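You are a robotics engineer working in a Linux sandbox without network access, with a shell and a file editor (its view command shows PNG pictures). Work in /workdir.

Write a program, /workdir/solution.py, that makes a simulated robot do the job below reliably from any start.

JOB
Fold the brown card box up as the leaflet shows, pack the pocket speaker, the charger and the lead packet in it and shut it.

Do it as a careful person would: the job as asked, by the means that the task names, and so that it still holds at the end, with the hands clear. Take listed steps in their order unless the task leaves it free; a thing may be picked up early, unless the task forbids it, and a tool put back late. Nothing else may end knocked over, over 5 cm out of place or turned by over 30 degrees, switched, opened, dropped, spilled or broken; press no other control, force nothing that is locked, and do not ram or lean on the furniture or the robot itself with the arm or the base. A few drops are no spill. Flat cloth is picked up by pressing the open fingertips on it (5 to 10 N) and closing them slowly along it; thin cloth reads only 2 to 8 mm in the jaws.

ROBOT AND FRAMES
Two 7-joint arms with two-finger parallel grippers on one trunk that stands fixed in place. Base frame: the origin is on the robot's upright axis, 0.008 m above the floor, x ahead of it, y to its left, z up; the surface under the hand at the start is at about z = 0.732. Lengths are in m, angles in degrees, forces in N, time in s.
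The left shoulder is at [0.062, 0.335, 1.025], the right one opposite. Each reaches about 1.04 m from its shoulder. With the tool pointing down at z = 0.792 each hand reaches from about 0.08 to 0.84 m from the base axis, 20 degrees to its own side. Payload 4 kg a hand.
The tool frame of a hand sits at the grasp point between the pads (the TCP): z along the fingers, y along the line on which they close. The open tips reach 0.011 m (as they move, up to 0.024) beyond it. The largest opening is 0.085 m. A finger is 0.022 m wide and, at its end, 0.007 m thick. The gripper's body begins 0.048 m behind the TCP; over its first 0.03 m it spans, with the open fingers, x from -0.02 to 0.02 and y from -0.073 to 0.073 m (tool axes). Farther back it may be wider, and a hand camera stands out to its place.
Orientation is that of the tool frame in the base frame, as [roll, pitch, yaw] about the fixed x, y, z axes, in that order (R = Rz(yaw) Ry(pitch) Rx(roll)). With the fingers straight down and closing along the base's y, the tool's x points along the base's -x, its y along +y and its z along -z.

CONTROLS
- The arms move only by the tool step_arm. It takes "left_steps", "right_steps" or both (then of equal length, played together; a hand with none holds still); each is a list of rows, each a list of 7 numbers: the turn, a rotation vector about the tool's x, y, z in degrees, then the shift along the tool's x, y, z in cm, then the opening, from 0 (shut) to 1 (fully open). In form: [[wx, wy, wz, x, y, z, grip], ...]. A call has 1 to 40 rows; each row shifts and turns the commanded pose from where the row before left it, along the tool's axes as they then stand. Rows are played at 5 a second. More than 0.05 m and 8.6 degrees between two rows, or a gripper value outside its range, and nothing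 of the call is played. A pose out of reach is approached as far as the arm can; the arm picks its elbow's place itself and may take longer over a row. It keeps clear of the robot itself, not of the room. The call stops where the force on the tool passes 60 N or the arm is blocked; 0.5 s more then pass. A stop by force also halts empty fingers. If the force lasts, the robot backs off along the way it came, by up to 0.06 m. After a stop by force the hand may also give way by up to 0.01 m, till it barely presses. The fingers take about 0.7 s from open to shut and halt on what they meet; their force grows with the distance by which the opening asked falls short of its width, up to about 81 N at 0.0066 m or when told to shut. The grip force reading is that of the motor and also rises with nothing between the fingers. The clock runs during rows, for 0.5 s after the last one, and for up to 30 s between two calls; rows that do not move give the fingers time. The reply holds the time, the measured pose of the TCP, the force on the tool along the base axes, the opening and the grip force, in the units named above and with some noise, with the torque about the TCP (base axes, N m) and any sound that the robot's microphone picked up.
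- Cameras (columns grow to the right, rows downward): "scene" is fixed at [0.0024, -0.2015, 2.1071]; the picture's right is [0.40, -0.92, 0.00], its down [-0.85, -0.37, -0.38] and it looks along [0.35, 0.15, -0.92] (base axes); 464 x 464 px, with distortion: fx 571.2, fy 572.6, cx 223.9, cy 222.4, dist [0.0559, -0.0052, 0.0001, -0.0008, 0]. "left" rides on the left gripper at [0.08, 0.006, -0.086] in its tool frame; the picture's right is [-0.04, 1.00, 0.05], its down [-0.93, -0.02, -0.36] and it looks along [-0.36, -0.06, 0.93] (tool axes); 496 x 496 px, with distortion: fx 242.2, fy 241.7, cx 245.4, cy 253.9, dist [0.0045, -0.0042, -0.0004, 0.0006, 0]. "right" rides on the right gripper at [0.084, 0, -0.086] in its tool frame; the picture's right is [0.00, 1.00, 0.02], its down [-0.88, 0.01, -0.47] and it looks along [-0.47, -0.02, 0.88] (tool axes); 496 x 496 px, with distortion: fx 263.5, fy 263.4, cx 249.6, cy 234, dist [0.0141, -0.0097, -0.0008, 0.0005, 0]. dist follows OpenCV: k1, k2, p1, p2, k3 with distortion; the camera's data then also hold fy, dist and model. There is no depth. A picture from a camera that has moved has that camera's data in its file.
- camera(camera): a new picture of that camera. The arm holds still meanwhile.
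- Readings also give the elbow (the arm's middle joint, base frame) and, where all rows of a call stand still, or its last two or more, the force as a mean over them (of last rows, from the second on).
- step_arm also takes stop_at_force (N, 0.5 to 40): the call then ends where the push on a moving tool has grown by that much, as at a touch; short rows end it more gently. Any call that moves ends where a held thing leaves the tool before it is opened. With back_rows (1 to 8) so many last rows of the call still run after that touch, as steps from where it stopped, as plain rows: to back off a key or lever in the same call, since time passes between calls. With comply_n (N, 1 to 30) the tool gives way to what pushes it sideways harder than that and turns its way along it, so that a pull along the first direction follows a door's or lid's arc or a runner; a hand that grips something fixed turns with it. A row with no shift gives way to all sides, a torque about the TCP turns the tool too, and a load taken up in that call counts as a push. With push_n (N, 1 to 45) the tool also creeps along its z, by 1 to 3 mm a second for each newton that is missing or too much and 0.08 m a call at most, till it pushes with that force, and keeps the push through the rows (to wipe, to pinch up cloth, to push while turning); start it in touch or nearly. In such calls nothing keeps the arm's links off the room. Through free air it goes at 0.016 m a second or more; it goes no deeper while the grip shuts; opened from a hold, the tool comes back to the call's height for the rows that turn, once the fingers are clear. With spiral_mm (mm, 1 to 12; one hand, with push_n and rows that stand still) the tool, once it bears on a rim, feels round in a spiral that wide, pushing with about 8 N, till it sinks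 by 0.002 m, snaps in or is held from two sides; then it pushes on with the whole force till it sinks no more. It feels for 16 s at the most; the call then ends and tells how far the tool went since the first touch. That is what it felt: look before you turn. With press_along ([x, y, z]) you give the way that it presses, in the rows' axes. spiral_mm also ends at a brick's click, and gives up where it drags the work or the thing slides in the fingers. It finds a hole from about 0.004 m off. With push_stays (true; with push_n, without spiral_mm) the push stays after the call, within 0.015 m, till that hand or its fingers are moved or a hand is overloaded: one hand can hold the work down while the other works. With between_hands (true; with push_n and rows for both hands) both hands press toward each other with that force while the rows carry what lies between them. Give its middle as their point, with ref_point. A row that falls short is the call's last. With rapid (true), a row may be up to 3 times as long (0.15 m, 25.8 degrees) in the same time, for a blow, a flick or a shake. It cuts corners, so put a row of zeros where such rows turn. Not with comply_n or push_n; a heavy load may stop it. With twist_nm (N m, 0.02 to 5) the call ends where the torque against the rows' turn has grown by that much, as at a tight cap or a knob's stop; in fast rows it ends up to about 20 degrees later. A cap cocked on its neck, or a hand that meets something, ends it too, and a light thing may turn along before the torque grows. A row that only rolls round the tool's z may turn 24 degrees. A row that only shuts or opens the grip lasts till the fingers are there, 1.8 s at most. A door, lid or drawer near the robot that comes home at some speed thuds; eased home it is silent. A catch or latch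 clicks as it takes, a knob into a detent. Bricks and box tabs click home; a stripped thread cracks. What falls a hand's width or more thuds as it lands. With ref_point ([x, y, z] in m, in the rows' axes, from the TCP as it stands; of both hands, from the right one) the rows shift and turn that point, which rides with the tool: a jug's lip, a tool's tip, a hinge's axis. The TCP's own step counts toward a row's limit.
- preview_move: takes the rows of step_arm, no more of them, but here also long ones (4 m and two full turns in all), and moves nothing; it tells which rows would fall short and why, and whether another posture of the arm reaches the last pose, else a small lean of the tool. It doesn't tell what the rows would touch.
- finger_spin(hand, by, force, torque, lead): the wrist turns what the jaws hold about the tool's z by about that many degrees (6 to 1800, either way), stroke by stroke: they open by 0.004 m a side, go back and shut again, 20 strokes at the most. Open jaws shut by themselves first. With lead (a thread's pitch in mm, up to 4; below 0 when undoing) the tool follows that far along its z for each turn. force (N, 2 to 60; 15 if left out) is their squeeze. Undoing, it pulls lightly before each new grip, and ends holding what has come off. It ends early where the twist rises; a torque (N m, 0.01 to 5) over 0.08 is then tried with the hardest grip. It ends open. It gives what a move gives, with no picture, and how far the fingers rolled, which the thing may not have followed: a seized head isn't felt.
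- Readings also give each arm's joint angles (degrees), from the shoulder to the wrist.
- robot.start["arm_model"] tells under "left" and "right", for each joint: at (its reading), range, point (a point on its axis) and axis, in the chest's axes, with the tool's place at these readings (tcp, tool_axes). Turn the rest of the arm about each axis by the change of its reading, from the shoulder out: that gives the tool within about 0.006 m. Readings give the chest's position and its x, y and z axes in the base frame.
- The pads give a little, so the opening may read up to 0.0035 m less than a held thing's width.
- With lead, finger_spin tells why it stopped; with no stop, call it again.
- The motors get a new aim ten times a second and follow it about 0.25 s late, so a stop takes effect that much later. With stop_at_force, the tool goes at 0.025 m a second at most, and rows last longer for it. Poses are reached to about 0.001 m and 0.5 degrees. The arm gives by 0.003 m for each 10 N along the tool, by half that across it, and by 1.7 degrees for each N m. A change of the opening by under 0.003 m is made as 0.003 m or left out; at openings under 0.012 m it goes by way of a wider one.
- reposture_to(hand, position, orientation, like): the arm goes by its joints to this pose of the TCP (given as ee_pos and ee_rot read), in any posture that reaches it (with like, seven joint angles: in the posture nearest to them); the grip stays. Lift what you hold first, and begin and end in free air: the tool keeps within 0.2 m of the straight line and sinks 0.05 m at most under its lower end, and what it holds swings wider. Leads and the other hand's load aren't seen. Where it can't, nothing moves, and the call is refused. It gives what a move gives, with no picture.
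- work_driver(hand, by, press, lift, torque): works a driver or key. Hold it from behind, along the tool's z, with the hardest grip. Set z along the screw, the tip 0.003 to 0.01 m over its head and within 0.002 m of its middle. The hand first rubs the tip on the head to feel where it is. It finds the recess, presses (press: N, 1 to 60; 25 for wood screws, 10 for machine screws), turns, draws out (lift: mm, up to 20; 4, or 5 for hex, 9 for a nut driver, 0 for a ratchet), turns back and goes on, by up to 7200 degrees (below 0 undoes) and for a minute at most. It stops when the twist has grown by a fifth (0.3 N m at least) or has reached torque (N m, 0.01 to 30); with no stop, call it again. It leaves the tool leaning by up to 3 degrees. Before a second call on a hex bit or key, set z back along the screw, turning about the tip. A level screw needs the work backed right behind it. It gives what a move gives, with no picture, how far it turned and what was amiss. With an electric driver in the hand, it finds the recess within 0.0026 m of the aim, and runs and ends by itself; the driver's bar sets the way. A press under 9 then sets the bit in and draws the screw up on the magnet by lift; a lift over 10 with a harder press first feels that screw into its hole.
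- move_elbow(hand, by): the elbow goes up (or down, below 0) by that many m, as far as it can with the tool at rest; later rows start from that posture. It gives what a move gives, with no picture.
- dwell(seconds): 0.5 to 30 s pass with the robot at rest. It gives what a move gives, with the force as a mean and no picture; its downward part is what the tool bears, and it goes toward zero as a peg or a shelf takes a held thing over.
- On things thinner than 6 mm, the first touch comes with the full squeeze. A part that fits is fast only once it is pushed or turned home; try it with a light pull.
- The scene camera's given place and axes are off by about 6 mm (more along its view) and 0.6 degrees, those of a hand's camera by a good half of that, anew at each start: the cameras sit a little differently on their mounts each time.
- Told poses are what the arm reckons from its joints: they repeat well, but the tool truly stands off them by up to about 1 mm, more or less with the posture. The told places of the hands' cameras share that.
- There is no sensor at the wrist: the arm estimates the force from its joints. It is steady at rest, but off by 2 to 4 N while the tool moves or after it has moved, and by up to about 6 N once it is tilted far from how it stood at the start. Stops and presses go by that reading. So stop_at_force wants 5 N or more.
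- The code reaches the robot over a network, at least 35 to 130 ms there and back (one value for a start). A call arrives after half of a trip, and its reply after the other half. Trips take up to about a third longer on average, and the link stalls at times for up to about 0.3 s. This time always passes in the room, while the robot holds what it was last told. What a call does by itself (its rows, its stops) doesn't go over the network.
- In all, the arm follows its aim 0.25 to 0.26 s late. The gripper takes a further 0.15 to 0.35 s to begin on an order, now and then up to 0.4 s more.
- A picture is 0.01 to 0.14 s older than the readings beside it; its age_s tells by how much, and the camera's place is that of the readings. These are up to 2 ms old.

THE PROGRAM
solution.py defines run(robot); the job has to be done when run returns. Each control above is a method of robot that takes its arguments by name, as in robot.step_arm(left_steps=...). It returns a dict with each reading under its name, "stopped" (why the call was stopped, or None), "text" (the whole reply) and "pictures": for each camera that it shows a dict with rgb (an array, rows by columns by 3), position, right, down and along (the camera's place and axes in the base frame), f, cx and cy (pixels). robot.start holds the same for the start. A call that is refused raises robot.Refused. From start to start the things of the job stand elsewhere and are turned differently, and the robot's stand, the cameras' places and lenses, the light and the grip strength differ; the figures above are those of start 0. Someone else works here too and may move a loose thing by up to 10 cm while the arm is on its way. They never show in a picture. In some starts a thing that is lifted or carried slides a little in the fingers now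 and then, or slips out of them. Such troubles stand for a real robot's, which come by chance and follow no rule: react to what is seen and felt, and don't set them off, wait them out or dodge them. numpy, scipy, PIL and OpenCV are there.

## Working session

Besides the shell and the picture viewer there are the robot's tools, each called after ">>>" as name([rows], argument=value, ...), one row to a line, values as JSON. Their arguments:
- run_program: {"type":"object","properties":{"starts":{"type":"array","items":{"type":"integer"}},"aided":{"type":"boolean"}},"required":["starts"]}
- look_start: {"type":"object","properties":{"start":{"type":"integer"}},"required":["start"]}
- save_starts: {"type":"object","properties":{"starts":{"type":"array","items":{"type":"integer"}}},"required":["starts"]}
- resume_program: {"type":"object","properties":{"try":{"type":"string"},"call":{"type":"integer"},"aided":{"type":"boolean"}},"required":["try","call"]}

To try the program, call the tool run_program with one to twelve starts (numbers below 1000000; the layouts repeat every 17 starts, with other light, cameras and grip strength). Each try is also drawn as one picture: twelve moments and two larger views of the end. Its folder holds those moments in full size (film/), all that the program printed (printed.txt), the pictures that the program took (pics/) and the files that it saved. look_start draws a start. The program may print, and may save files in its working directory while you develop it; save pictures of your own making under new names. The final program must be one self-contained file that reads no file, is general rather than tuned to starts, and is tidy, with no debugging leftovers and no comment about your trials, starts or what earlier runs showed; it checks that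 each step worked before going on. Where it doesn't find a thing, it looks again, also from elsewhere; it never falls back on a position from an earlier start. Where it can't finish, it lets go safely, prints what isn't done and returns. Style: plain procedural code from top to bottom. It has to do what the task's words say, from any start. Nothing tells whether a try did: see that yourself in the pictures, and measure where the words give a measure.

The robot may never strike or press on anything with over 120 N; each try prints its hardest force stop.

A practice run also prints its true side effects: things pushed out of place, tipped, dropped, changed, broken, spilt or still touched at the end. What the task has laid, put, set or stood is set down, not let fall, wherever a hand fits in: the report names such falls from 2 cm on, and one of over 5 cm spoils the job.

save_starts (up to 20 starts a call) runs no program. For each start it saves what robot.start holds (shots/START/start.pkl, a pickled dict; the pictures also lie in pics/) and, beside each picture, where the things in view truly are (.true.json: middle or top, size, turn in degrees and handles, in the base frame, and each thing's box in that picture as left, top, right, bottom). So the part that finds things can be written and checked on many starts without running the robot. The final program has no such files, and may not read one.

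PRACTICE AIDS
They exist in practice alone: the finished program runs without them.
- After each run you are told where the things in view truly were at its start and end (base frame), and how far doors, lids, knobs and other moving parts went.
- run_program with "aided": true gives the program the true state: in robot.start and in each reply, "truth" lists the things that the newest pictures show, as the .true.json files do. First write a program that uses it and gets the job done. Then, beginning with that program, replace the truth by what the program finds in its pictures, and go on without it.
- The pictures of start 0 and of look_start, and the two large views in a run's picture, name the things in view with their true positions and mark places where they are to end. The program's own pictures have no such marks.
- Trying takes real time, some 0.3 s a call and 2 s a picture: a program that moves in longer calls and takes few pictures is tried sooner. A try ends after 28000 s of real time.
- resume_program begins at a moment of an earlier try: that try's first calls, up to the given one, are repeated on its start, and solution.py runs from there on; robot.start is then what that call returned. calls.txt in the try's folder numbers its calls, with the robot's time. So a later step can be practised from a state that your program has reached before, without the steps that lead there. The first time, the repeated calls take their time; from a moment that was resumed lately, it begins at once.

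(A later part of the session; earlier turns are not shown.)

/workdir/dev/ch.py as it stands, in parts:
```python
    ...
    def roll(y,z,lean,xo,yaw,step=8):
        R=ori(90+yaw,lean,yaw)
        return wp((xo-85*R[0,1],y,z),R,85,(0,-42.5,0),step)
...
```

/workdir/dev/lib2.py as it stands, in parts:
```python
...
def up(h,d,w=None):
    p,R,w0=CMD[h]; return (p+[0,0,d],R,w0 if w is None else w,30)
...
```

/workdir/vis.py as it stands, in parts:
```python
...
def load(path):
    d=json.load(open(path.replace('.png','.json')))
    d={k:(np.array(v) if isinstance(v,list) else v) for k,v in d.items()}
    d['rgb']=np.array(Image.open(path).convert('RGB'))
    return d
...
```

```bash
cd /workdir; mkdir -p src
cat > src/10_head.py <<'E'
"""Fold the card box, pack the speaker, the charger and the lead packet, and shut it.

Lengths are in mm and angles in degrees. The box frame has its origin on the table under the
middle of the box's base, x toward its right side, y toward its lid and z up.
"""
import re

import cv2
import numpy as np
from scipy import ndimage
from scipy.optimize import least_squares
from scipy.spatial.transform import Rotation


class Trouble(Exception):
    """A step has not worked."""


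LEFT, RIGHT = "left", "right"
HANDS = (LEFT, RIGHT)
SIDE = {LEFT: -1, RIGHT: 1}
OTHER = {LEFT: RIGHT, RIGHT: LEFT}
OPEN = 85.0
CARD = 3.0


def mirrored(outline):
    return [(-x, y) for x, y in reversed(outline)]


def symmetric(half):
    return half + mirrored(half)


# Each panel of the flat blank: the panel it hangs on, the way it points, its crease's distance
# from the middle and its anticlockwise outline.
PANELS = {
    "base": (None, (0, 1), 0, symmetric([(86.5, -56.5), (86.5, 56.5)])),
    "front wall": ("base", (0, -1), 56.5, symmetric([(86.5, -101.9), (86.5, -56.5)])),
    "wall top": ("front wall", (0, -1), 101.9, symmetric([(83, -108.5), (83, -101.9)])),
    "inner wall": ("wall top", (0, -1), 108.5, symmetric([(83, -152), (83, -108.5)])),
    "back wall": ("base", (0, 1), 56.5, symmetric([(85, 56.5), (85, 101.6)])),
    "lid": ("back wall", (0, 1), 101.6, symmetric([(81.9, 101.6), (81.9, 204.7)])),
    "flap": ("lid", (0, 1), 204.7, symmetric([(76, 204.7), (65, 240.7)])),
}
for flank, turned in ((RIGHT, list), (LEFT, mirrored)):
    PANELS[flank + " side"] = ("base", (SIDE[flank], 0), 86.5, turned(
        [(86.5, -53.2), (131.7, -53.2), (131.7, 53.2), (86.5, 53.2)]))
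    PANELS[flank + " front ear"] = (flank + " side", (0, -1), 53.2, turned(
        [(88.5, -53.2), (88.5, -111), (111, -111), (130, -101), (130, -53.2)]))
    PANELS[flank + " back ear"] = (flank + " side", (0, 1), 53.2, turned(
        [(88.5, 53.2), (130, 53.2), (130, 94), (111, 104), (88.5, 104)]))
    PANELS[flank + " wing"] = ("lid", (SIDE[flank], 0), 81.9, turned(
        [(81.9, 108), (90, 110.5), (100, 119), (110, 133), (118, 149), (118, 183), (81.9, 197)]))

link = {}       # the robot
reading = {}    # its newest readings
aim = {}        # each hand's commanded TCP, tool axes and opening
box = {"at": np.array([0, 0, 740.0]), "yaw": 0.0, "folds": {}}
eyes = {hand: {"gain": None, "error": np.zeros(6)} for hand in HANDS}


# ---------------------------------------------------------------- geometry

def vec(*values):
    return np.array(values, float)


def sin(angle):
    return np.sin(np.radians(angle))


def cos(angle):
    return np.cos(np.radians(angle))


def wrap(angle, middle=0, period=360):
    return (angle - middle + period / 2) % period - period / 2 + middle


def rot(axis, angle):
    return Rotation.from_euler(axis, angle, degrees=True).as_matrix()


def to_base(points):
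    return np.asarray(points, float) @ rot("z", box["yaw"]).T + box["at"]


def to_box(points):
    return (np.asarray(points, float) - box["at"]) @ rot("z", box["yaw"])


def set_box(x, y, yaw):
    box["at"] = vec(x, y, box["at"][2])
    box["yaw"] = float(yaw)


def panel_poses(folds):
    """Each panel's turn and shift from the flat blank to the given crease angles."""
    poses = {None: (np.eye(3), np.zeros(3))}
    for name, (parent, way, distance, _) in PANELS.items():
        turn = Rotation.from_rotvec(vec(way[1], -way[0], 0) * np.radians(folds.get(name, 0))).as_matrix()
        crease = vec(way[0] * distance, way[1] * distance, CARD / 2)
        axes, shift = poses[parent]
        poses[name] = axes @ turn, axes @ (crease - turn @ crease) + shift
    return poses


def panel_shapes(folds):
    """Each panel's corners and normal in the box frame."""
    poses = panel_poses(folds)
    return {name: (np.array([(x, y, CARD / 2) for x, y in panel[3]]) @ poses[name][0].T + poses[name][1],
                   poses[name][0][:, 2]) for name, panel in PANELS.items()}


E
cat > src/30_see.py <<'E'
# ---------------------------------------------------------------- pictures

def make_view(picture, hand, tool):
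    """A hand camera's picture, white-balanced on the grey fingers, with its geometry."""
    view = {"hand": hand, "tool": tool, "size": picture["rgb"].shape[0], "told": np.array(picture["position"]) * 1000,
            "axes": np.array([picture["right"], picture["down"], picture["along"]]),
            "focal": vec(picture["f"], picture.get("fy", picture["f"])), "middle": vec(picture["cx"], picture["cy"]),
            "dist": picture.get("dist", np.zeros(5)), "rgb": picture["rgb"].astype(np.float32)}
    view["fingers"] = finger_mask(view)
    if eyes[hand]["gain"] is None:
        grey = np.median(view["rgb"][ndimage.binary_erosion(view["fingers"], iterations=14)], axis=0) + 1
        eyes[hand]["gain"] = np.clip(grey[1] / grey, 0.75, 1.3).astype(np.float32)
    view["rgb"] *= eyes[hand]["gain"]
    red, blue, _ = hues(cv2.GaussianBlur(view["rgb"], (0, 0), 1))
    brown = (red > 0.03) & (red - blue > 0.18) & (red - blue < 0.55 + 3 * red)
    view["card"] = (brown.astype(np.float32) - (red < -0.09)) * ~view["fingers"]
    return view


def hues(rgb):
    """Redness, blueness and brightness, each as a logarithm."""
    logs = np.log(np.maximum(rgb, 0) + 4)
    return logs[..., 0] - logs[..., 1], logs[..., 2] - logs[..., 1], logs[..., 1]


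def camera_place(view):
    return view["told"] + eyes[view["hand"]]["error"][:3] @ view["axes"]


def project(view, points):
    """The pixels at which points of the base frame show."""
    axes = Rotation.from_rotvec(eyes[view["hand"]]["error"][3:], degrees=True).as_matrix() @ view["axes"]
    local = (points - camera_place(view)) @ axes.T
    depth = np.maximum(local[..., 2], 5)
    x, y = local[..., 0] / depth, local[..., 1] / depth
    k1, k2, p1, p2 = view["dist"][:4]
    r2 = np.minimum(x * x + y * y, 3)
    radial = 1 + k1 * r2 + k2 * r2 * r2 + 2 * (p1 * y + p2 * x)
    return np.stack([x * radial + p2 * r2, y * radial + p1 * r2], axis=-1) * view["focal"] + view["middle"]


def pixels(image, places, outside=0.0):
    return cv2.remap(image, places.astype(np.float32), None, cv2.INTER_LINEAR, borderValue=(outside,) * 3)


def outline_mask(view, solids):
    """The pixels that convex solids cover, each given by its corners in the base frame."""
    mask = np.zeros((view["size"], view["size"]), np.uint8)
    for corners in solids:
        hull = cv2.convexHull(np.round(project(view, corners) * 16).astype(np.int32))
        cv2.fillConvexPoly(mask, hull, 1, shift=4)
    return mask > 0


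def finger_mask(view):
    """The pixels that the camera's own gripper covers."""
    place, axes, width = view["tool"]
    tip, gap = tip_length(width), width / 2
    parts = [(11, [(gap, tip), (gap + 13, tip - 5), (gap + 14, tip - 47), (gap, tip - 47)]),
             (17, [(gap + 2, tip - 40), (gap + 31, tip - 40), (66 + gap / 4, -63), (60, -80), (7, -80)])]
    solids = [np.array([(x, way * y, z) for x in (-half, half) for y, z in profile]) @ axes.T + place
              for half, profile in parts for way in (-1, 1)]
    return ndimage.binary_dilation(outline_mask(view, solids), iterations=8)


def ground(middle, reach, step, height=0.0):
    """A square grid of points at a height over the table; rows run along x and columns along y."""
    offsets = np.arange(-reach, reach + step / 2, step)
    x, y = np.meshgrid(middle[0] + offsets, middle[1] + offsets, indexing="ij")
    return np.dstack([x, y, np.full_like(x, box["at"][2] + height, float)])


def box_mask(view, folds):
    return outline_mask(view, [to_base(np.vstack([corners + normal * CARD / 2, corners - normal * CARD / 2]))
                               for corners, normal in panel_shapes(folds).values()])


# ---------------------------------------------------------------- finding the box

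def search_box(views, middle, reach, yaws):
    """Put the box where its outline matches the card in the pictures best."""
    step, half = 5, 300
    best = (-np.inf, *box["at"][:2], box["yaw"])
    maps = [pixels(view["card"], project(view, ground(middle, reach + half, step))) for view in views]
    for yaw in yaws:
        set_box(*middle[:2], yaw)
        score = 0
        for view, seen in zip(views, maps):
            eye = camera_place(view) - box["at"]
            shape = np.zeros((2 * half // step + 1,) * 2, np.float32)
            for corners, _ in panel_shapes(box["folds"]).values():
                corners = to_base(corners) - box["at"]
                shadow = eye + (corners - eye) * eye[2] / np.maximum(eye[2] - corners[:, 2:], 20)
                cv2.fillPoly(shape, [np.round((shadow[:, 1::-1] + half) / step * 16).astype(np.int32)], 1, shift=4)
            near = cv2.dilate(shape, np.ones((9, 9)))
            score = score + cv2.matchTemplate(seen, 2 * shape - near, cv2.TM_CCORR)
        row, column = np.unravel_index(score.argmax(), score.shape)
        best = max(best, (score.max(), middle[0] - reach + row * step, middle[1] - reach + column * step, yaw))
    set_box(*best[1:])


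def outline_points(view):
    """Points of the box frame along the box's outline in a picture, with their outward ways there."""
    eye = to_box(camera_place(view))
    points, alongs, outs = [], [], []
    for corners, normal in panel_shapes(box["folds"]).values():
        for start, end in zip(corners, np.roll(corners, -1, axis=0)):
            length = np.linalg.norm(end - start)
            along = (end - start) / length
            out = np.cross(along, normal)
            face = -np.sign((eye - start) @ out * ((eye - start) @ normal)) * normal
            for distance in np.arange(length / 2 % 3, length, 3):
                points.append(start + along * distance + face * CARD / 2)
                alongs.append(along)
                outs.append(out + face)
    points = np.array(points)
    places = project(view, to_base(points))
    ways = (project(view, to_base(points + alongs)) - places)[:, ::-1] * (1, -1)
    ways *= np.sign((ways * (project(view, to_base(points + outs)) - places)).sum(axis=1, keepdims=True))
    ways /= np.linalg.norm(ways, axis=1, keepdims=True) + 1e-9
    covered = (box_mask(view, box["folds"]) | view["fingers"]).astype(np.float32)
    free = pixels(covered, places[:, None] + ways[:, None] * vec(2.5, 4, 6, 8)[:, None], 1).max(axis=1) < 0.5
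    return points[free], places[free], ways[free]


def find_edges(view, span):
    """For each outline point, the nearest change from card to table: point, pixel, way, and whether found."""
    points, places, ways = outline_points(view)
    if not len(points):
        return points, places, ways, np.zeros(0, bool)
    offsets = np.arange(-span - 3, span + 3.1, 0.25)
    lines = places[:, None] + ways[:, None] * offsets[:, None]
    card = pixels(view["card"], lines)
    fall = -ndimage.gaussian_filter1d(pixels(view["rgb"], lines)[..., 0], 3, axis=1, order=1)[:, 12:-12]
    fall *= (card[:, :-24] > 0.5) & (card[:, 24:] < -0.5)
    return points, places + ways * offsets[12 + fall.argmax(axis=1), None], ways, fall.max(axis=1) > 0.3


def fit_box(views, calibrate=False):
    """Fit the box's pose, and if asked the cameras' mounting errors, to the edges in the pictures.

    Gives the share of the outline that then lies on an edge.
    """
    def misses(values):
        set_box(*values[:3])
        for hand, error in zip(HANDS, values[3:].reshape(-1, 6)):
            eyes[hand]["error"] = error
        return np.concatenate([((project(view, to_base(points)) - places) * ways).sum(axis=1)[found]
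                               for view, (points, places, ways, found) in zip(views, edges)])

    start = vec(*box["at"][:2], box["yaw"], *np.zeros(12 * calibrate))
    weights = vec(0.05, 0.05, 0.1, *[0.6, 0.6, 0.6, 5, 5, 5] * 2 * calibrate)
    values = start
    for span in (14, 8, 4, 2.5):
        edges = [find_edges(view, span) for view in views]
        values = least_squares(lambda trial: np.append(misses(trial), (trial - start) * weights), values,
                               loss="cauchy", f_scale=span / 3, diff_step=None, max_nfev=12).x
        close = np.abs(misses(values)) < 1.5
    return close.sum() / max(60, sum(len(edge[0]) for edge in edges))


E
cat > dev/off.py <<'E'
import pickle,glob,time,sys
for f in sorted(glob.glob('/workdir/src/*.py')): exec(compile(open(f).read(),f,'exec'))
np.set_printoptions(suppress=True,precision=2,linewidth=200)
if 'tip_length' not in globals():
    def tip_length(w): return np.sqrt(57.5**2-(w/2-5.7)**2)-33.4
def survey(f):
    D=pickle.load(open(f,'rb'))
    for h in HANDS: eyes[h].update(gain=None,error=np.zeros(6))
    V={}
    for p in D['pics']: V.setdefault(p['tag'],[]).append(make_view(p,p['hand'],(*p['tool'],85)))
    box['at'][2]=np.mean(D['z']); box['folds']={}
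    return D,V
SV=sorted(glob.glob('/workdir/runs/*/survey.pkl'))
E
cat > tmp/t1.py <<'E'
exec(open('dev/off.py').read())
acc=[];ims=[]
for f in SV:
    D,V=survey(f); b=D['truth']['brown card box']; t=time.time()
    search_box(V['V1'],vec(500,0),300,range(0,360,6)); s0=vec(*box['at'][:2],box['yaw']); t1=time.time()-t
    T=vec(b['centre'][0]*1000,b['centre'][1]*1000,b['yaw']%360)
    q=fit_box(V['V1']); t=time.time()
    q2=fit_box(V['V1']+V['V2']+V['V4']+V['V3'],True); s1=vec(*box['at'][:2],box['yaw']); e1=np.r_[eyes[LEFT]['error'],eyes[RIGHT]['error']]
    print(f[18:25],s0-T,s1-T,'%.2f %.2f'%(q,q2),e1,'%.1f %.1f'%(t1,time.time()-t))
    g=np.dstack([*np.meshgrid(np.arange(-150,150.1,.25),np.arange(260,-170.1,-.25)),np.full((1721,1201),3)])
    for v in V['V2']+V['V4']:
        uv=project(v,to_base(g)); im=pixels(v['rgb'],uv); w=1-pixels(v['fingers'].astype(np.float32),uv,1)
        acc.append((im*w[...,None],w))
        acc=[(sum(a for a,_ in acc),sum(b for _,b in acc))]
    v=V['V1'][len(ims)%2]; im=v['rgb'].copy(); im[v['fingers']&~ndimage.binary_erosion(v['fingers'])]=255; ims.append(cv2.resize(np.vstack([im,np.dstack([v['card']*127+127]*3)]),(300,600),interpolation=cv2.INTER_AREA))
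a,w=acc[0]; im=(a+a[:,::-1])/(w+w[:,::-1]+1e-6)[...,None]; np.save('tmp/mean.npy',im)
cv2.imwrite('tmp/b.png',np.vstack([np.hstack(ims[:6]),np.hstack(ims[6:12])])[...,::-1])
m=(im[...,0]>(np.median(im[800:900,500:700,0])+np.median(im[:40,:,0]))/2).astype(np.uint8)
c=max(cv2.findContours(m,cv2.RETR_EXTERNAL,cv2.CHAIN_APPROX_NONE)[0],key=len); P=cv2.approxPolyDP(c,1.5,True)[:,0]
print([(float(x/4-150),float(260-y/4)) for x,y in P if x>600])
E
python3 tmp/t1.py
```

```text
start17 [2. 2. 0.] [1.1  0.15 0.32] 0.68 0.80 [ 3.72  0.67  3.88  0.    0.36  0.38  3.42  0.13  0.86  0.2  -0.02  0.25] 0.3 0.7
start18 [-1. -2.  0.] [-0.31 -0.39 -0.19] 0.63 0.79 [-1.61 -0.3   1.26  0.18 -0.21  0.03  1.53 -1.95 -5.29  0.13 -0.3   0.07] 0.3 0.7
start19 [3. 3. 1.] [-0.13  0.33 -0.04] 0.83 0.86 [ 1.75 -2.15  0.08  0.51 -0.01 -0.84 -0.83 -0.46 -0.58  0.47 -0.41 -0.41] 0.3 0.6
start20 [2. 0. 1.] [0.77 2.24 0.21] 0.49 0.79 [ 2.21 -1.21  4.24  0.35  0.13  0.51 -0.98  0.05  4.03  0.44  0.55  0.29] 0.3 0.6
start21 [ 0. -5.  0.] [ 0.09 -1.54 -0.14] 0.56 0.82 [ 1.06 -2.21 -1.06  0.05 -0.14 -0.28 -3.34 -2.56  3.67  0.49  0.04  0.16] 0.3 0.7
start22 [ 4. -4.  2.] [0.55 0.01 0.11] 0.83 0.85 [ 0.72 -2.4   3.39  0.55  0.02 -0.16 -2.07 -1.56  2.43  0.52  0.06 -0.04] 0.3 0.7
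start23 [4. 0. 1.] [ 0.49 -0.34 -0.55] 0.69 0.84 [ 1.6  -0.7   4.93  0.34 -0.07 -0.26 -2.99 -3.28  1.62  0.42 -0.03 -0.05] 0.4 0.7
start24 [-6.  3. -2.] [-0.26 -0.07 -0.28] 0.58 0.69 [-0.21 -1.83 -0.89  0.02 -0.5  -0.06 -5.26 -4.55 -6.22 -0.04 -0.73 -0.31] 0.3 0.7
start25 [ 3. -2.  2.] [-0.55  0.47  0.39] 0.47 0.87 [ 0.42 -3.45  2.13  0.37  0.23 -0.05  2.3  -1.78 -3.43  0.41 -0.33  0.29] 0.3 0.6
start26 [ 1.  0. -3.] [ 0.61  1.2  -0.59] 0.69 0.79 [ 0.27 -4.29  5.48  0.37 -0.17  0.02  1.29  0.78  0.54 -0.34  0.2  -0.07] 0.3 0.8
start27 [ 3.  1. -1.] [-0.26  1.18  0.05] 0.69 0.82 [ 1.15 -0.63 -1.47  0.39 -0.25 -0.14 -2.38  1.73  0.3  -0.28 -0.18  0.41] 0.3 0.8
start28 [-1.  1. -1.] [ 0.14 -0.32  0.  ] 0.87 0.86 [-0.91  5.36  0.91 -0.58 -0.14 -0.51 -3.45  0.49  0.25  0.33 -0.23 -0.37] 0.3 0.6
[(29.0, -151.5), (33.0, -154.5), (62.75, -154.25), (66.75, -151.25), (80.25, -151.0), (81.25, -149.75), (83.75, -115.5), (83.75, -104.0), (85.0, -101.75), (87.75, -101.0), (88.5, -99.5), (88.75, -62.5), (86.75, -57.5), (87.0, -55.0), (89.0, -53.5), (90.25, -54.25), (90.0, -100.25), (90.25, -110.5), (90.75, -111.25), (118.75, -111.5), (120.0, -111.0), (129.5, -92.25), (130.0, -89.5), (129.75, -55.0), (131.75, -51.0), (131.5, 49.75), (131.25, 52.25), (129.5, 54.5), (129.5, 85.25), (120.25, 104.0), (119.25, 105.0), (92.0, 105.25), (90.25, 104.75), (89.75, 101.0), (90.0, 54.75), (89.25, 53.75), (88.0, 53.5), (86.75, 54.5), (86.25, 56.0), (86.5, 98.25), (86.0, 100.75), (83.0, 102.0), (82.0, 103.5), (82.0, 106.25), (83.0, 107.75), (89.25, 109.25), (95.0, 112.75), (103.5, 121.25), (111.5, 133.5), (118.75, 148.0), (118.5, 182.25), (117.25, 183.5), (84.75, 196.0), (82.5, 197.75), (82.5, 202.0), (82.0, 203.25), (80.75, 204.0), (78.25, 204.0), (76.25, 205.75), (65.25, 239.75), (63.75, 240.5)][ WARN:0@22.742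] global loadsave.cpp:1063 imwrite_ Unsupported depth image for selected encoder is fallbacked to CV_8U.
```

View /workdir/tmp/b.png

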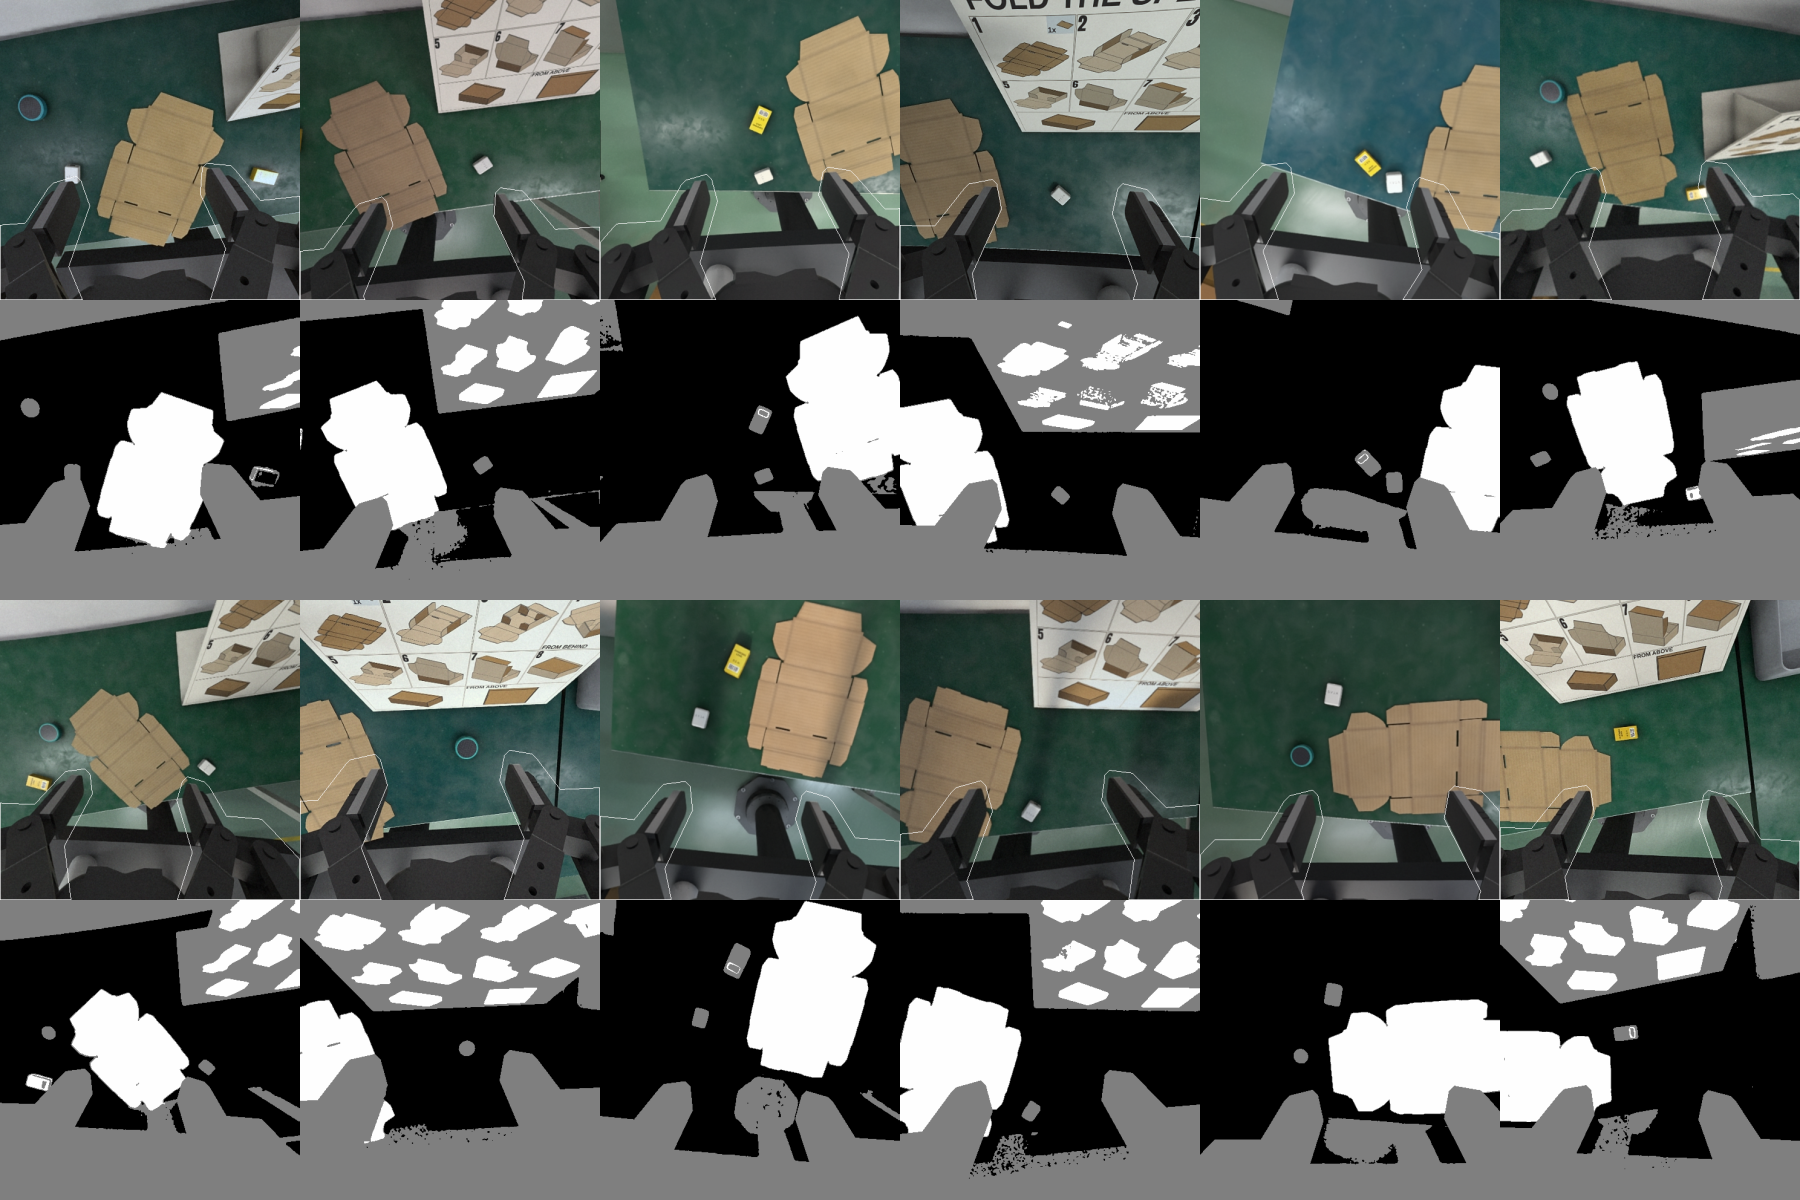

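```bash
cd /workdir; python3 - <<'E'
s=open('src/10_head.py').read()
a=s.index('PANELS = {'); b=s.index('link = {}')
s=s[:a]+'''PANELS = {
    "base": (None, (0, 1), 0, symmetric([(86.5, -56.5), (86.5, 56.5)])),
    "front wall": ("base", (0, -1), 56.5, symmetric([(88.2, -101.9), (88.2, -56.5)])),
    "wall top": ("front wall", (0, -1), 101.9, symmetric([(83.4, -108.5), (83.4, -101.9)])),
    "inner wall": ("wall top", (0, -1), 108.5, symmetric(
        [(29.5, -151), (33, -154), (63, -154), (66.5, -151), (81, -151), (83.8, -108.5)])),
    "back wall": ("base", (0, 1), 56.5, symmetric([(86, 56.5), (86, 101.6)])),
    "lid": ("back wall", (0, 1), 101.6, symmetric([(81.9, 101.6), (81.9, 204.7)])),
    "flap": ("lid", (0, 1), 204.7, symmetric([(76.3, 204.7), (64.8, 240.3)])),
}
for flank, turned in ((RIGHT, list), (LEFT, mirrored)):
    PANELS[flank + " side"] = ("base", (SIDE[flank], 0), 86.5, turned(
        [(86.5, -53.2), (131.4, -53.2), (131.4, 53.2), (86.5, 53.2)]))
    PANELS[flank + " front ear"] = (flank + " side", (0, -1), 53.2, turned(
        [(90, -53.2), (90, -111), (119.7, -111), (129.5, -91.5), (129.5, -53.2)]))
    PANELS[flank + " back ear"] = (flank + " side", (0, 1), 53.2, turned(
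        [(90, 53.2), (129.5, 53.2), (129.5, 85), (119.7, 104.8), (90, 104.8)]))
    PANELS[flank + " wing"] = ("lid", (SIDE[flank], 0), 81.9, turned(
        [(81.9, 107.5), (93, 111.3), (103.3, 121.5), (118.3, 147), (118.3, 183), (81.9, 196.8)]))

'''+s[b:]
open('src/10_head.py','w').write(s)
s=open('src/30_see.py').read()
s=s.replace('''    view["rgb"] *= eyes[hand]["gain"]
''','''    view["rgb"] = np.minimum(view["rgb"] * eyes[hand]["gain"], 255 * eyes[hand]["gain"].min())
''').replace(', diff_step=None','')
open('src/30_see.py','w').write(s)
E
cat > tmp/t2.py <<'E'
exec(open('dev/off.py').read())
rows=[];CAL={}
for f in SV:
    D,V=survey(f); b=D['truth']['brown card box']
    search_box(V['V1'],vec(500,0),300,range(0,360,6))
    T=vec(b['centre'][0]*1000,b['centre'][1]*1000,b['yaw']%360)
    q=fit_box(V['V1']); s=f[18:25]
    for use in (('V1','V2','V3'),('V1','V2','V3','V4')):
        q2=fit_box(sum((V[k] for k in use),[]),True); s+=f" {vec(*box['at'][:2],box['yaw'])-T} {q2:.2f}"
    CAL[f]=(dict(box),{h:eyes[h]['error'].copy() for h in HANDS})
    print(s,np.r_[eyes[LEFT]['error'][:3],eyes[RIGHT]['error'][:3]].round(1))
    row=[]
    for n in ('pocket speaker','charger','lead packet'):
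        c=np.array(D['truth'][n]['centre'])*1000; k=[]
        for v in V['V1']+V['V3']+V['V2']:
            uv=project(v,ground(c,49.5,1,20)); 
            if pixels(v['fingers'].astype(np.float32),uv,1)[25:75,25:75].max()<.5: k.append(pixels(v['rgb'],uv))
        row+=(k+[np.zeros((100,100,3))]*5)[:5]
    rows.append(np.hstack(row))
pickle.dump(CAL,open('tmp/cal.pkl','wb'))
cv2.imwrite('tmp/b.png',np.vstack(rows)[...,::-1].astype(np.uint8))
E
python3 tmp/t2.py
```

```text
start17 [1.35 0.29 0.41] 0.91 [1.32 0.35 0.36] 0.92 [3.6 0.8 4.  3.3 0.1 1.5]
start18 [ 0.26 -0.11  0.01] 0.90 [-0.05 -0.49 -0.05] 0.92 [-4.   0.4  2.1  1.5 -1.6 -5.1]
start19 [ 0.23  0.03 -0.03] 0.98 [ 0.19  0.03 -0.01] 0.98 [ 1.3 -1.7  0.6 -0.9 -0.7 -0.1]
start20 [1.71 1.93 0.11] 0.90 [1.15 2.27 0.12] 0.91 [ 2.2 -0.6  4.3 -0.8 -0.1  4.8]
start21 [ 0.27 -1.73 -0.09] 0.94 [ 0.3  -1.71 -0.09] 0.95 [ 0.9 -2.1 -0.3 -3.1 -2.4  3.9]
start22 [ 0.73 -0.01  0.11] 0.98 [0.58 0.03 0.11] 0.98 [ 1.4 -2.   3.5 -1.9 -1.4  2.8]
start23 [ 0.49 -0.18 -0.63] 0.93 [ 0.38 -0.22 -0.63] 0.94 [ 1.1 -0.1  5.  -2.9 -3.3  2.5]
start24 [-0.09  0.25 -0.28] 0.79 [-0.07  0.29 -0.28] 0.81 [ 1.4 -2.3 -0.6 -4.4 -4.1 -5.8]
start25 [-0.21  0.7   0.37] 0.98 [-0.28  0.7   0.32] 0.98 [ 0.2 -3.4  2.5  2.5 -1.5 -2.8]
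start26 [ 0.9   1.13 -0.45] 0.92 [ 0.73  1.07 -0.5 ] 0.93 [ 1.1 -3.4  5.4  0.   0.8  0.7]
start27 [-0.59  1.56 -0.08] 0.97 [-0.71  1.55 -0.09] 0.95 [ 1.2 -0.8 -1.8 -1.2  2.7  1.4]
start28 [ 0.25 -0.03 -0.03] 0.98 [ 0.21 -0.13 -0.03] 0.96 [-0.5  4.5  1.2 -3.4  1.3  0.3]
```

View /workdir/tmp/b.png

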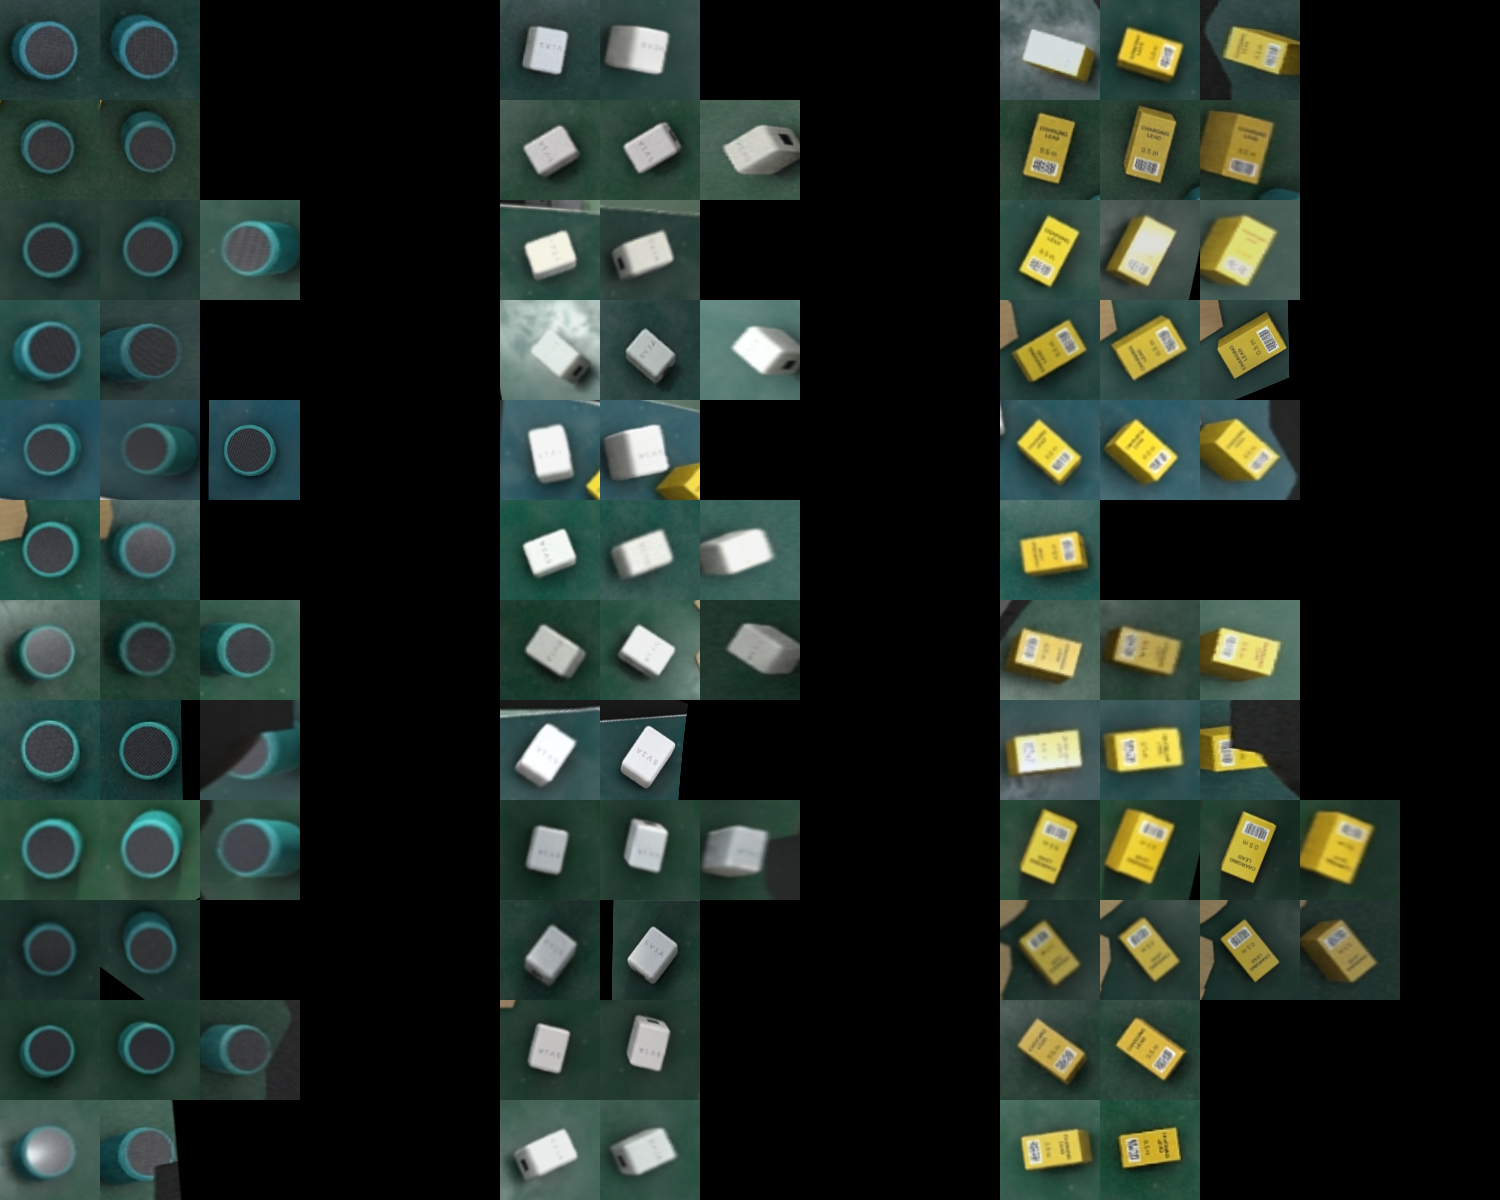

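```bash
cd /workdir; cat > src/40_table.py <<'E'
# ---------------------------------------------------------------- finding the things and the free table

def classify_blob(top, foot, rgb, grid):
    """Which of the things a blob is, if any: its name, middle, width, length and heading."""
    red, blue, light = hues(rgb)
    rim = ndimage.binary_dilation(top, iterations=3) & ~ndimage.binary_dilation(top)
    points = grid[top][:, :2]
    radii = np.linalg.norm(grid[top & ~ndimage.binary_erosion(top)][:, :2] - points.mean(axis=0), axis=1)
    yellow = np.mean(blue[top] < -0.35)
    if 17 < radii.mean() < 28 and radii.std() < 0.06 * radii.mean() and yellow < 0.05 and np.median(red[rim]) < -0.2:
        across = 2 * radii.mean() + 10
        return {"name": SPEAKER, "at": points.mean(axis=0), "width": across, "length": across, "heading": None}
    if foot.sum() < 100:
        return None
    middle, sides, heading = cv2.minAreaRect(grid[foot][:, :2].astype(np.float32))
    width, length = sorted(sides)
    thing = {"at": vec(*middle), "width": width, "length": length, "heading": heading + 90 * (sides[0] < sides[1])}
    if not 24 < width < 46 or foot.sum() * np.linalg.norm(grid[0, 1] - grid[0, 0]) ** 2 < 0.8 * width * length:
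        return None
    if yellow > 0.1 and 48 < length < 74:
        return dict(thing, name=PACKET)
    if yellow < 0.03 and 1.12 * width < length < 56 and np.median(light[top]) > np.median(light[rim]):
        return dict(thing, name=CHARGER)
    return None


def things_in(view, middle, reach):
    """The things that a picture shows whole within reach of a point."""
    beside_box = ~ndimage.binary_dilation(box_mask(view, box["folds"]), iterations=3)
    odd = (view["card"] == 0) | (view["card"] > 0) & beside_box
    grid = ground(middle, reach, 1.5, THING_HEIGHT)
    places = project(view, grid)
    tops = pixels(odd.astype(np.float32), places, 1) > 0.5
    tops = cv2.morphologyEx(tops.astype(np.uint8), cv2.MORPH_OPEN, np.ones((3, 3)))
    feet = pixels(odd.astype(np.float32), project(view, ground(middle, reach, 1.5, CARD))) > 0.5
    rgb = pixels(view["rgb"], places)
    labels, _ = ndimage.label(tops)
    found = []
    for label, window in enumerate(ndimage.find_objects(labels), 1):
        if not all(14 < part.stop - part.start < 70 for part in window):
            continue
        window = tuple(slice(max(part.start - 5, 0), part.stop + 5) for part in window)
        top = ndimage.binary_opening(ndimage.binary_fill_holes(labels[window] == label), iterations=3)
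        foot = ndimage.binary_fill_holes(top & feet[window])
        thing = top.any() and classify_blob(top, foot, rgb[window], grid[window])
        if thing:
            eye = camera_place(view) - vec(*thing["at"], box["at"][2])
            found.append(dict(thing, slant=np.linalg.norm(eye) ** 2 / eye[2]))
    return found


def find_things(views, middle, reach):
    """Each thing as the nearest and steepest picture shows it."""
    found = {}
    for thing in sorted((thing for view in views for thing in things_in(view, middle, reach)),
                        key=lambda thing: thing["slant"]):
        if all(np.linalg.norm(thing["at"] - other["at"]) > 25 for other in found.values()):
            found.setdefault(thing["name"], thing)
    return found


E
sed -i 's/^CARD = 3.0/CARD = 3.0\nSPEAKER, CHARGER, PACKET = THINGS = ("pocket speaker", "charger", "lead packet")\nTHING_HEIGHT = 20.0/' src/10_head.py
cat >> dev/off.py <<'E'
def calibrated(f):
    D,V=survey(f); c=pickle.load(open('/workdir/tmp/cal.pkl','rb'))[f]; box.update(c[0])
    for h in HANDS: eyes[h]['error']=c[1][h]
    return D,V
E
cat > tmp/t3.py <<'E'
exec(open('dev/off.py').read())
ims=[]
for f in SV:
    D,V=calibrated(f); vs=V['V1']+V['V3']+V['V2']; t=time.time()
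    al=[x for v in vs for x in things_in(v,vec(500,50),600)]
    s=f[18:25]; F=find_things(vs,vec(500,50),600)
    for n in THINGS:
        T=D['truth'][n]; c=np.array(T['centre'][:2])*1000
        s+=' | %s %d/%d'%(n[:3],sum(x['name']==n and np.linalg.norm(x['at']-c)<12 for x in al),sum(x['name']==n for x in al))
        if n in F:
            x=F[n]; s+=' %4.1f %4.1f w%4.1f l%4.1f a%4.1f'%(*(x['at']-c),x['width']-T['size'][0]*1000,x['length']-T['size'][1]*1000,0 if x['heading'] is None else wrap(x['heading']-T['yaw']-90,0,180))
    print(s,'%.1f'%(time.time()-t))
    g=ground(vec(500,50),650,4); C=[];G=[]
    for v in vs:
        uv=project(v,g); ok=pixels(v['fingers'].astype(np.float32),uv,1)<.01
        L=np.log(v['rgb'][...,0]+10); e=np.abs(cv2.GaussianBlur(L,(0,0),1)-cv2.GaussianBlur(L,(0,0),2.5))
        C.append(np.where(ok[...,None],pixels(v['rgb'],uv),np.nan)); G.append(np.where(ok&(pixels(v['card'],uv)<-.5),pixels(e,uv),np.nan))
    a=np.nan_to_num(np.nanmin(C,0))*1.5; e=np.nanmin(G,0); e=np.dstack([np.nan_to_num(e*4000,nan=120),np.nan_to_num(e*4000),np.nan_to_num(e*4000)])
    ims.append(np.vstack([a[::-1,::-1][30:270],e[::-1,::-1][30:270]]).clip(0,255))
cv2.imwrite('tmp/b.png',np.vstack([np.hstack(ims[:6]),np.hstack(ims[6:12])])[...,::-1].astype(np.uint8))
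E
python3 -W ignore tmp/t3.py
```

```text
start17 | poc 1/2 -0.4 -10.5 w-8.7 l-8.7 a 0.0 | cha 1/2 -0.3 -9.3 w-0.7 l-1.1 a 0.7 | lea 1/2  9.6 -1.9 w 0.8 l 1.4 a-0.4 1.2
start18 | poc 2/2  1.1  2.6 w-3.6 l-3.6 a 0.0 | cha 2/3  1.5 -4.2 w 2.8 l 1.0 a-0.0 | lea 2/2 -1.1  1.0 w 5.4 l 5.1 a-0.3 1.1
start19 | poc 3/3  0.5  1.6 w-10.4 l-10.4 a 0.0 | cha 2/2  4.0  0.9 w-0.7 l 0.1 a-0.6 | lea 2/3  1.6 -0.6 w 4.1 l 3.2 a-0.9 1.2
start20 | poc 1/1  1.3 -2.2 w-11.5 l-11.5 a 0.0 | cha 1/2  5.6  1.3 w-4.6 l-3.5 a-0.2 | lea 3/3 -4.6  1.5 w-0.8 l-1.5 a-0.7 0.9
start21 | poc 2/3 -1.3 -4.2 w-0.2 l-0.2 a 0.0 | cha 1/2 -6.2 -4.2 w 1.8 l 1.8 a-1.7 | lea 2/2 -4.7 -1.9 w 4.7 l 4.9 a-0.7 0.9
start22 | poc 2/2  0.3  0.7 w-8.5 l-8.5 a 0.0 | cha 3/3  1.7 -0.9 w-3.4 l-0.6 a 0.8 | lea 1/1  2.5  2.4 w 1.9 l 1.7 a-0.0 1.1
start23 | poc 1/1  0.4  1.3 w-7.7 l-7.7 a 0.0 | cha 3/3 -1.1 -0.8 w-0.0 l 1.8 a 2.0 | lea 2/2 -0.9  1.1 w 5.6 l 6.4 a-1.3 1.1
start24 | poc 2/2 -0.2  0.8 w-7.7 l-7.7 a 0.0 | cha 1/4 11.5 -3.6 w-3.1 l-6.4 a-1.0 | lea 1/1 -1.6 -11.1 w 3.6 l 1.1 a-0.3 1.2
start25 | poc 2/2 -0.5  1.6 w-11.2 l-11.2 a 0.0 | cha 2/2  0.2 -1.9 w-1.1 l 0.7 a 0.7 | lea 4/4 -2.3 -1.5 w 1.0 l 0.8 a 0.2 1.3
start26 | poc 1/1  4.8  2.9 w-6.8 l-6.8 a 0.0 | cha 2/2 -1.8  0.9 w-1.3 l-0.1 a 0.1 | lea 3/3  0.9  0.4 w 3.5 l 3.6 a 0.3 1.3
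start27 | poc 0/0 | cha 2/2  0.5  2.1 w 1.6 l 2.9 a-0.0 | lea 2/2 -0.3 -3.2 w 5.0 l 4.8 a-0.9 1.2
start28 | poc 1/1  1.7 -0.7 w-5.8 l-5.8 a 0.0 | cha 2/2  1.7  0.5 w-0.2 l-3.0 a-0.6 | lea 3/3 -2.1  0.8 w 4.5 l 2.8 a 2.8 1.0
```

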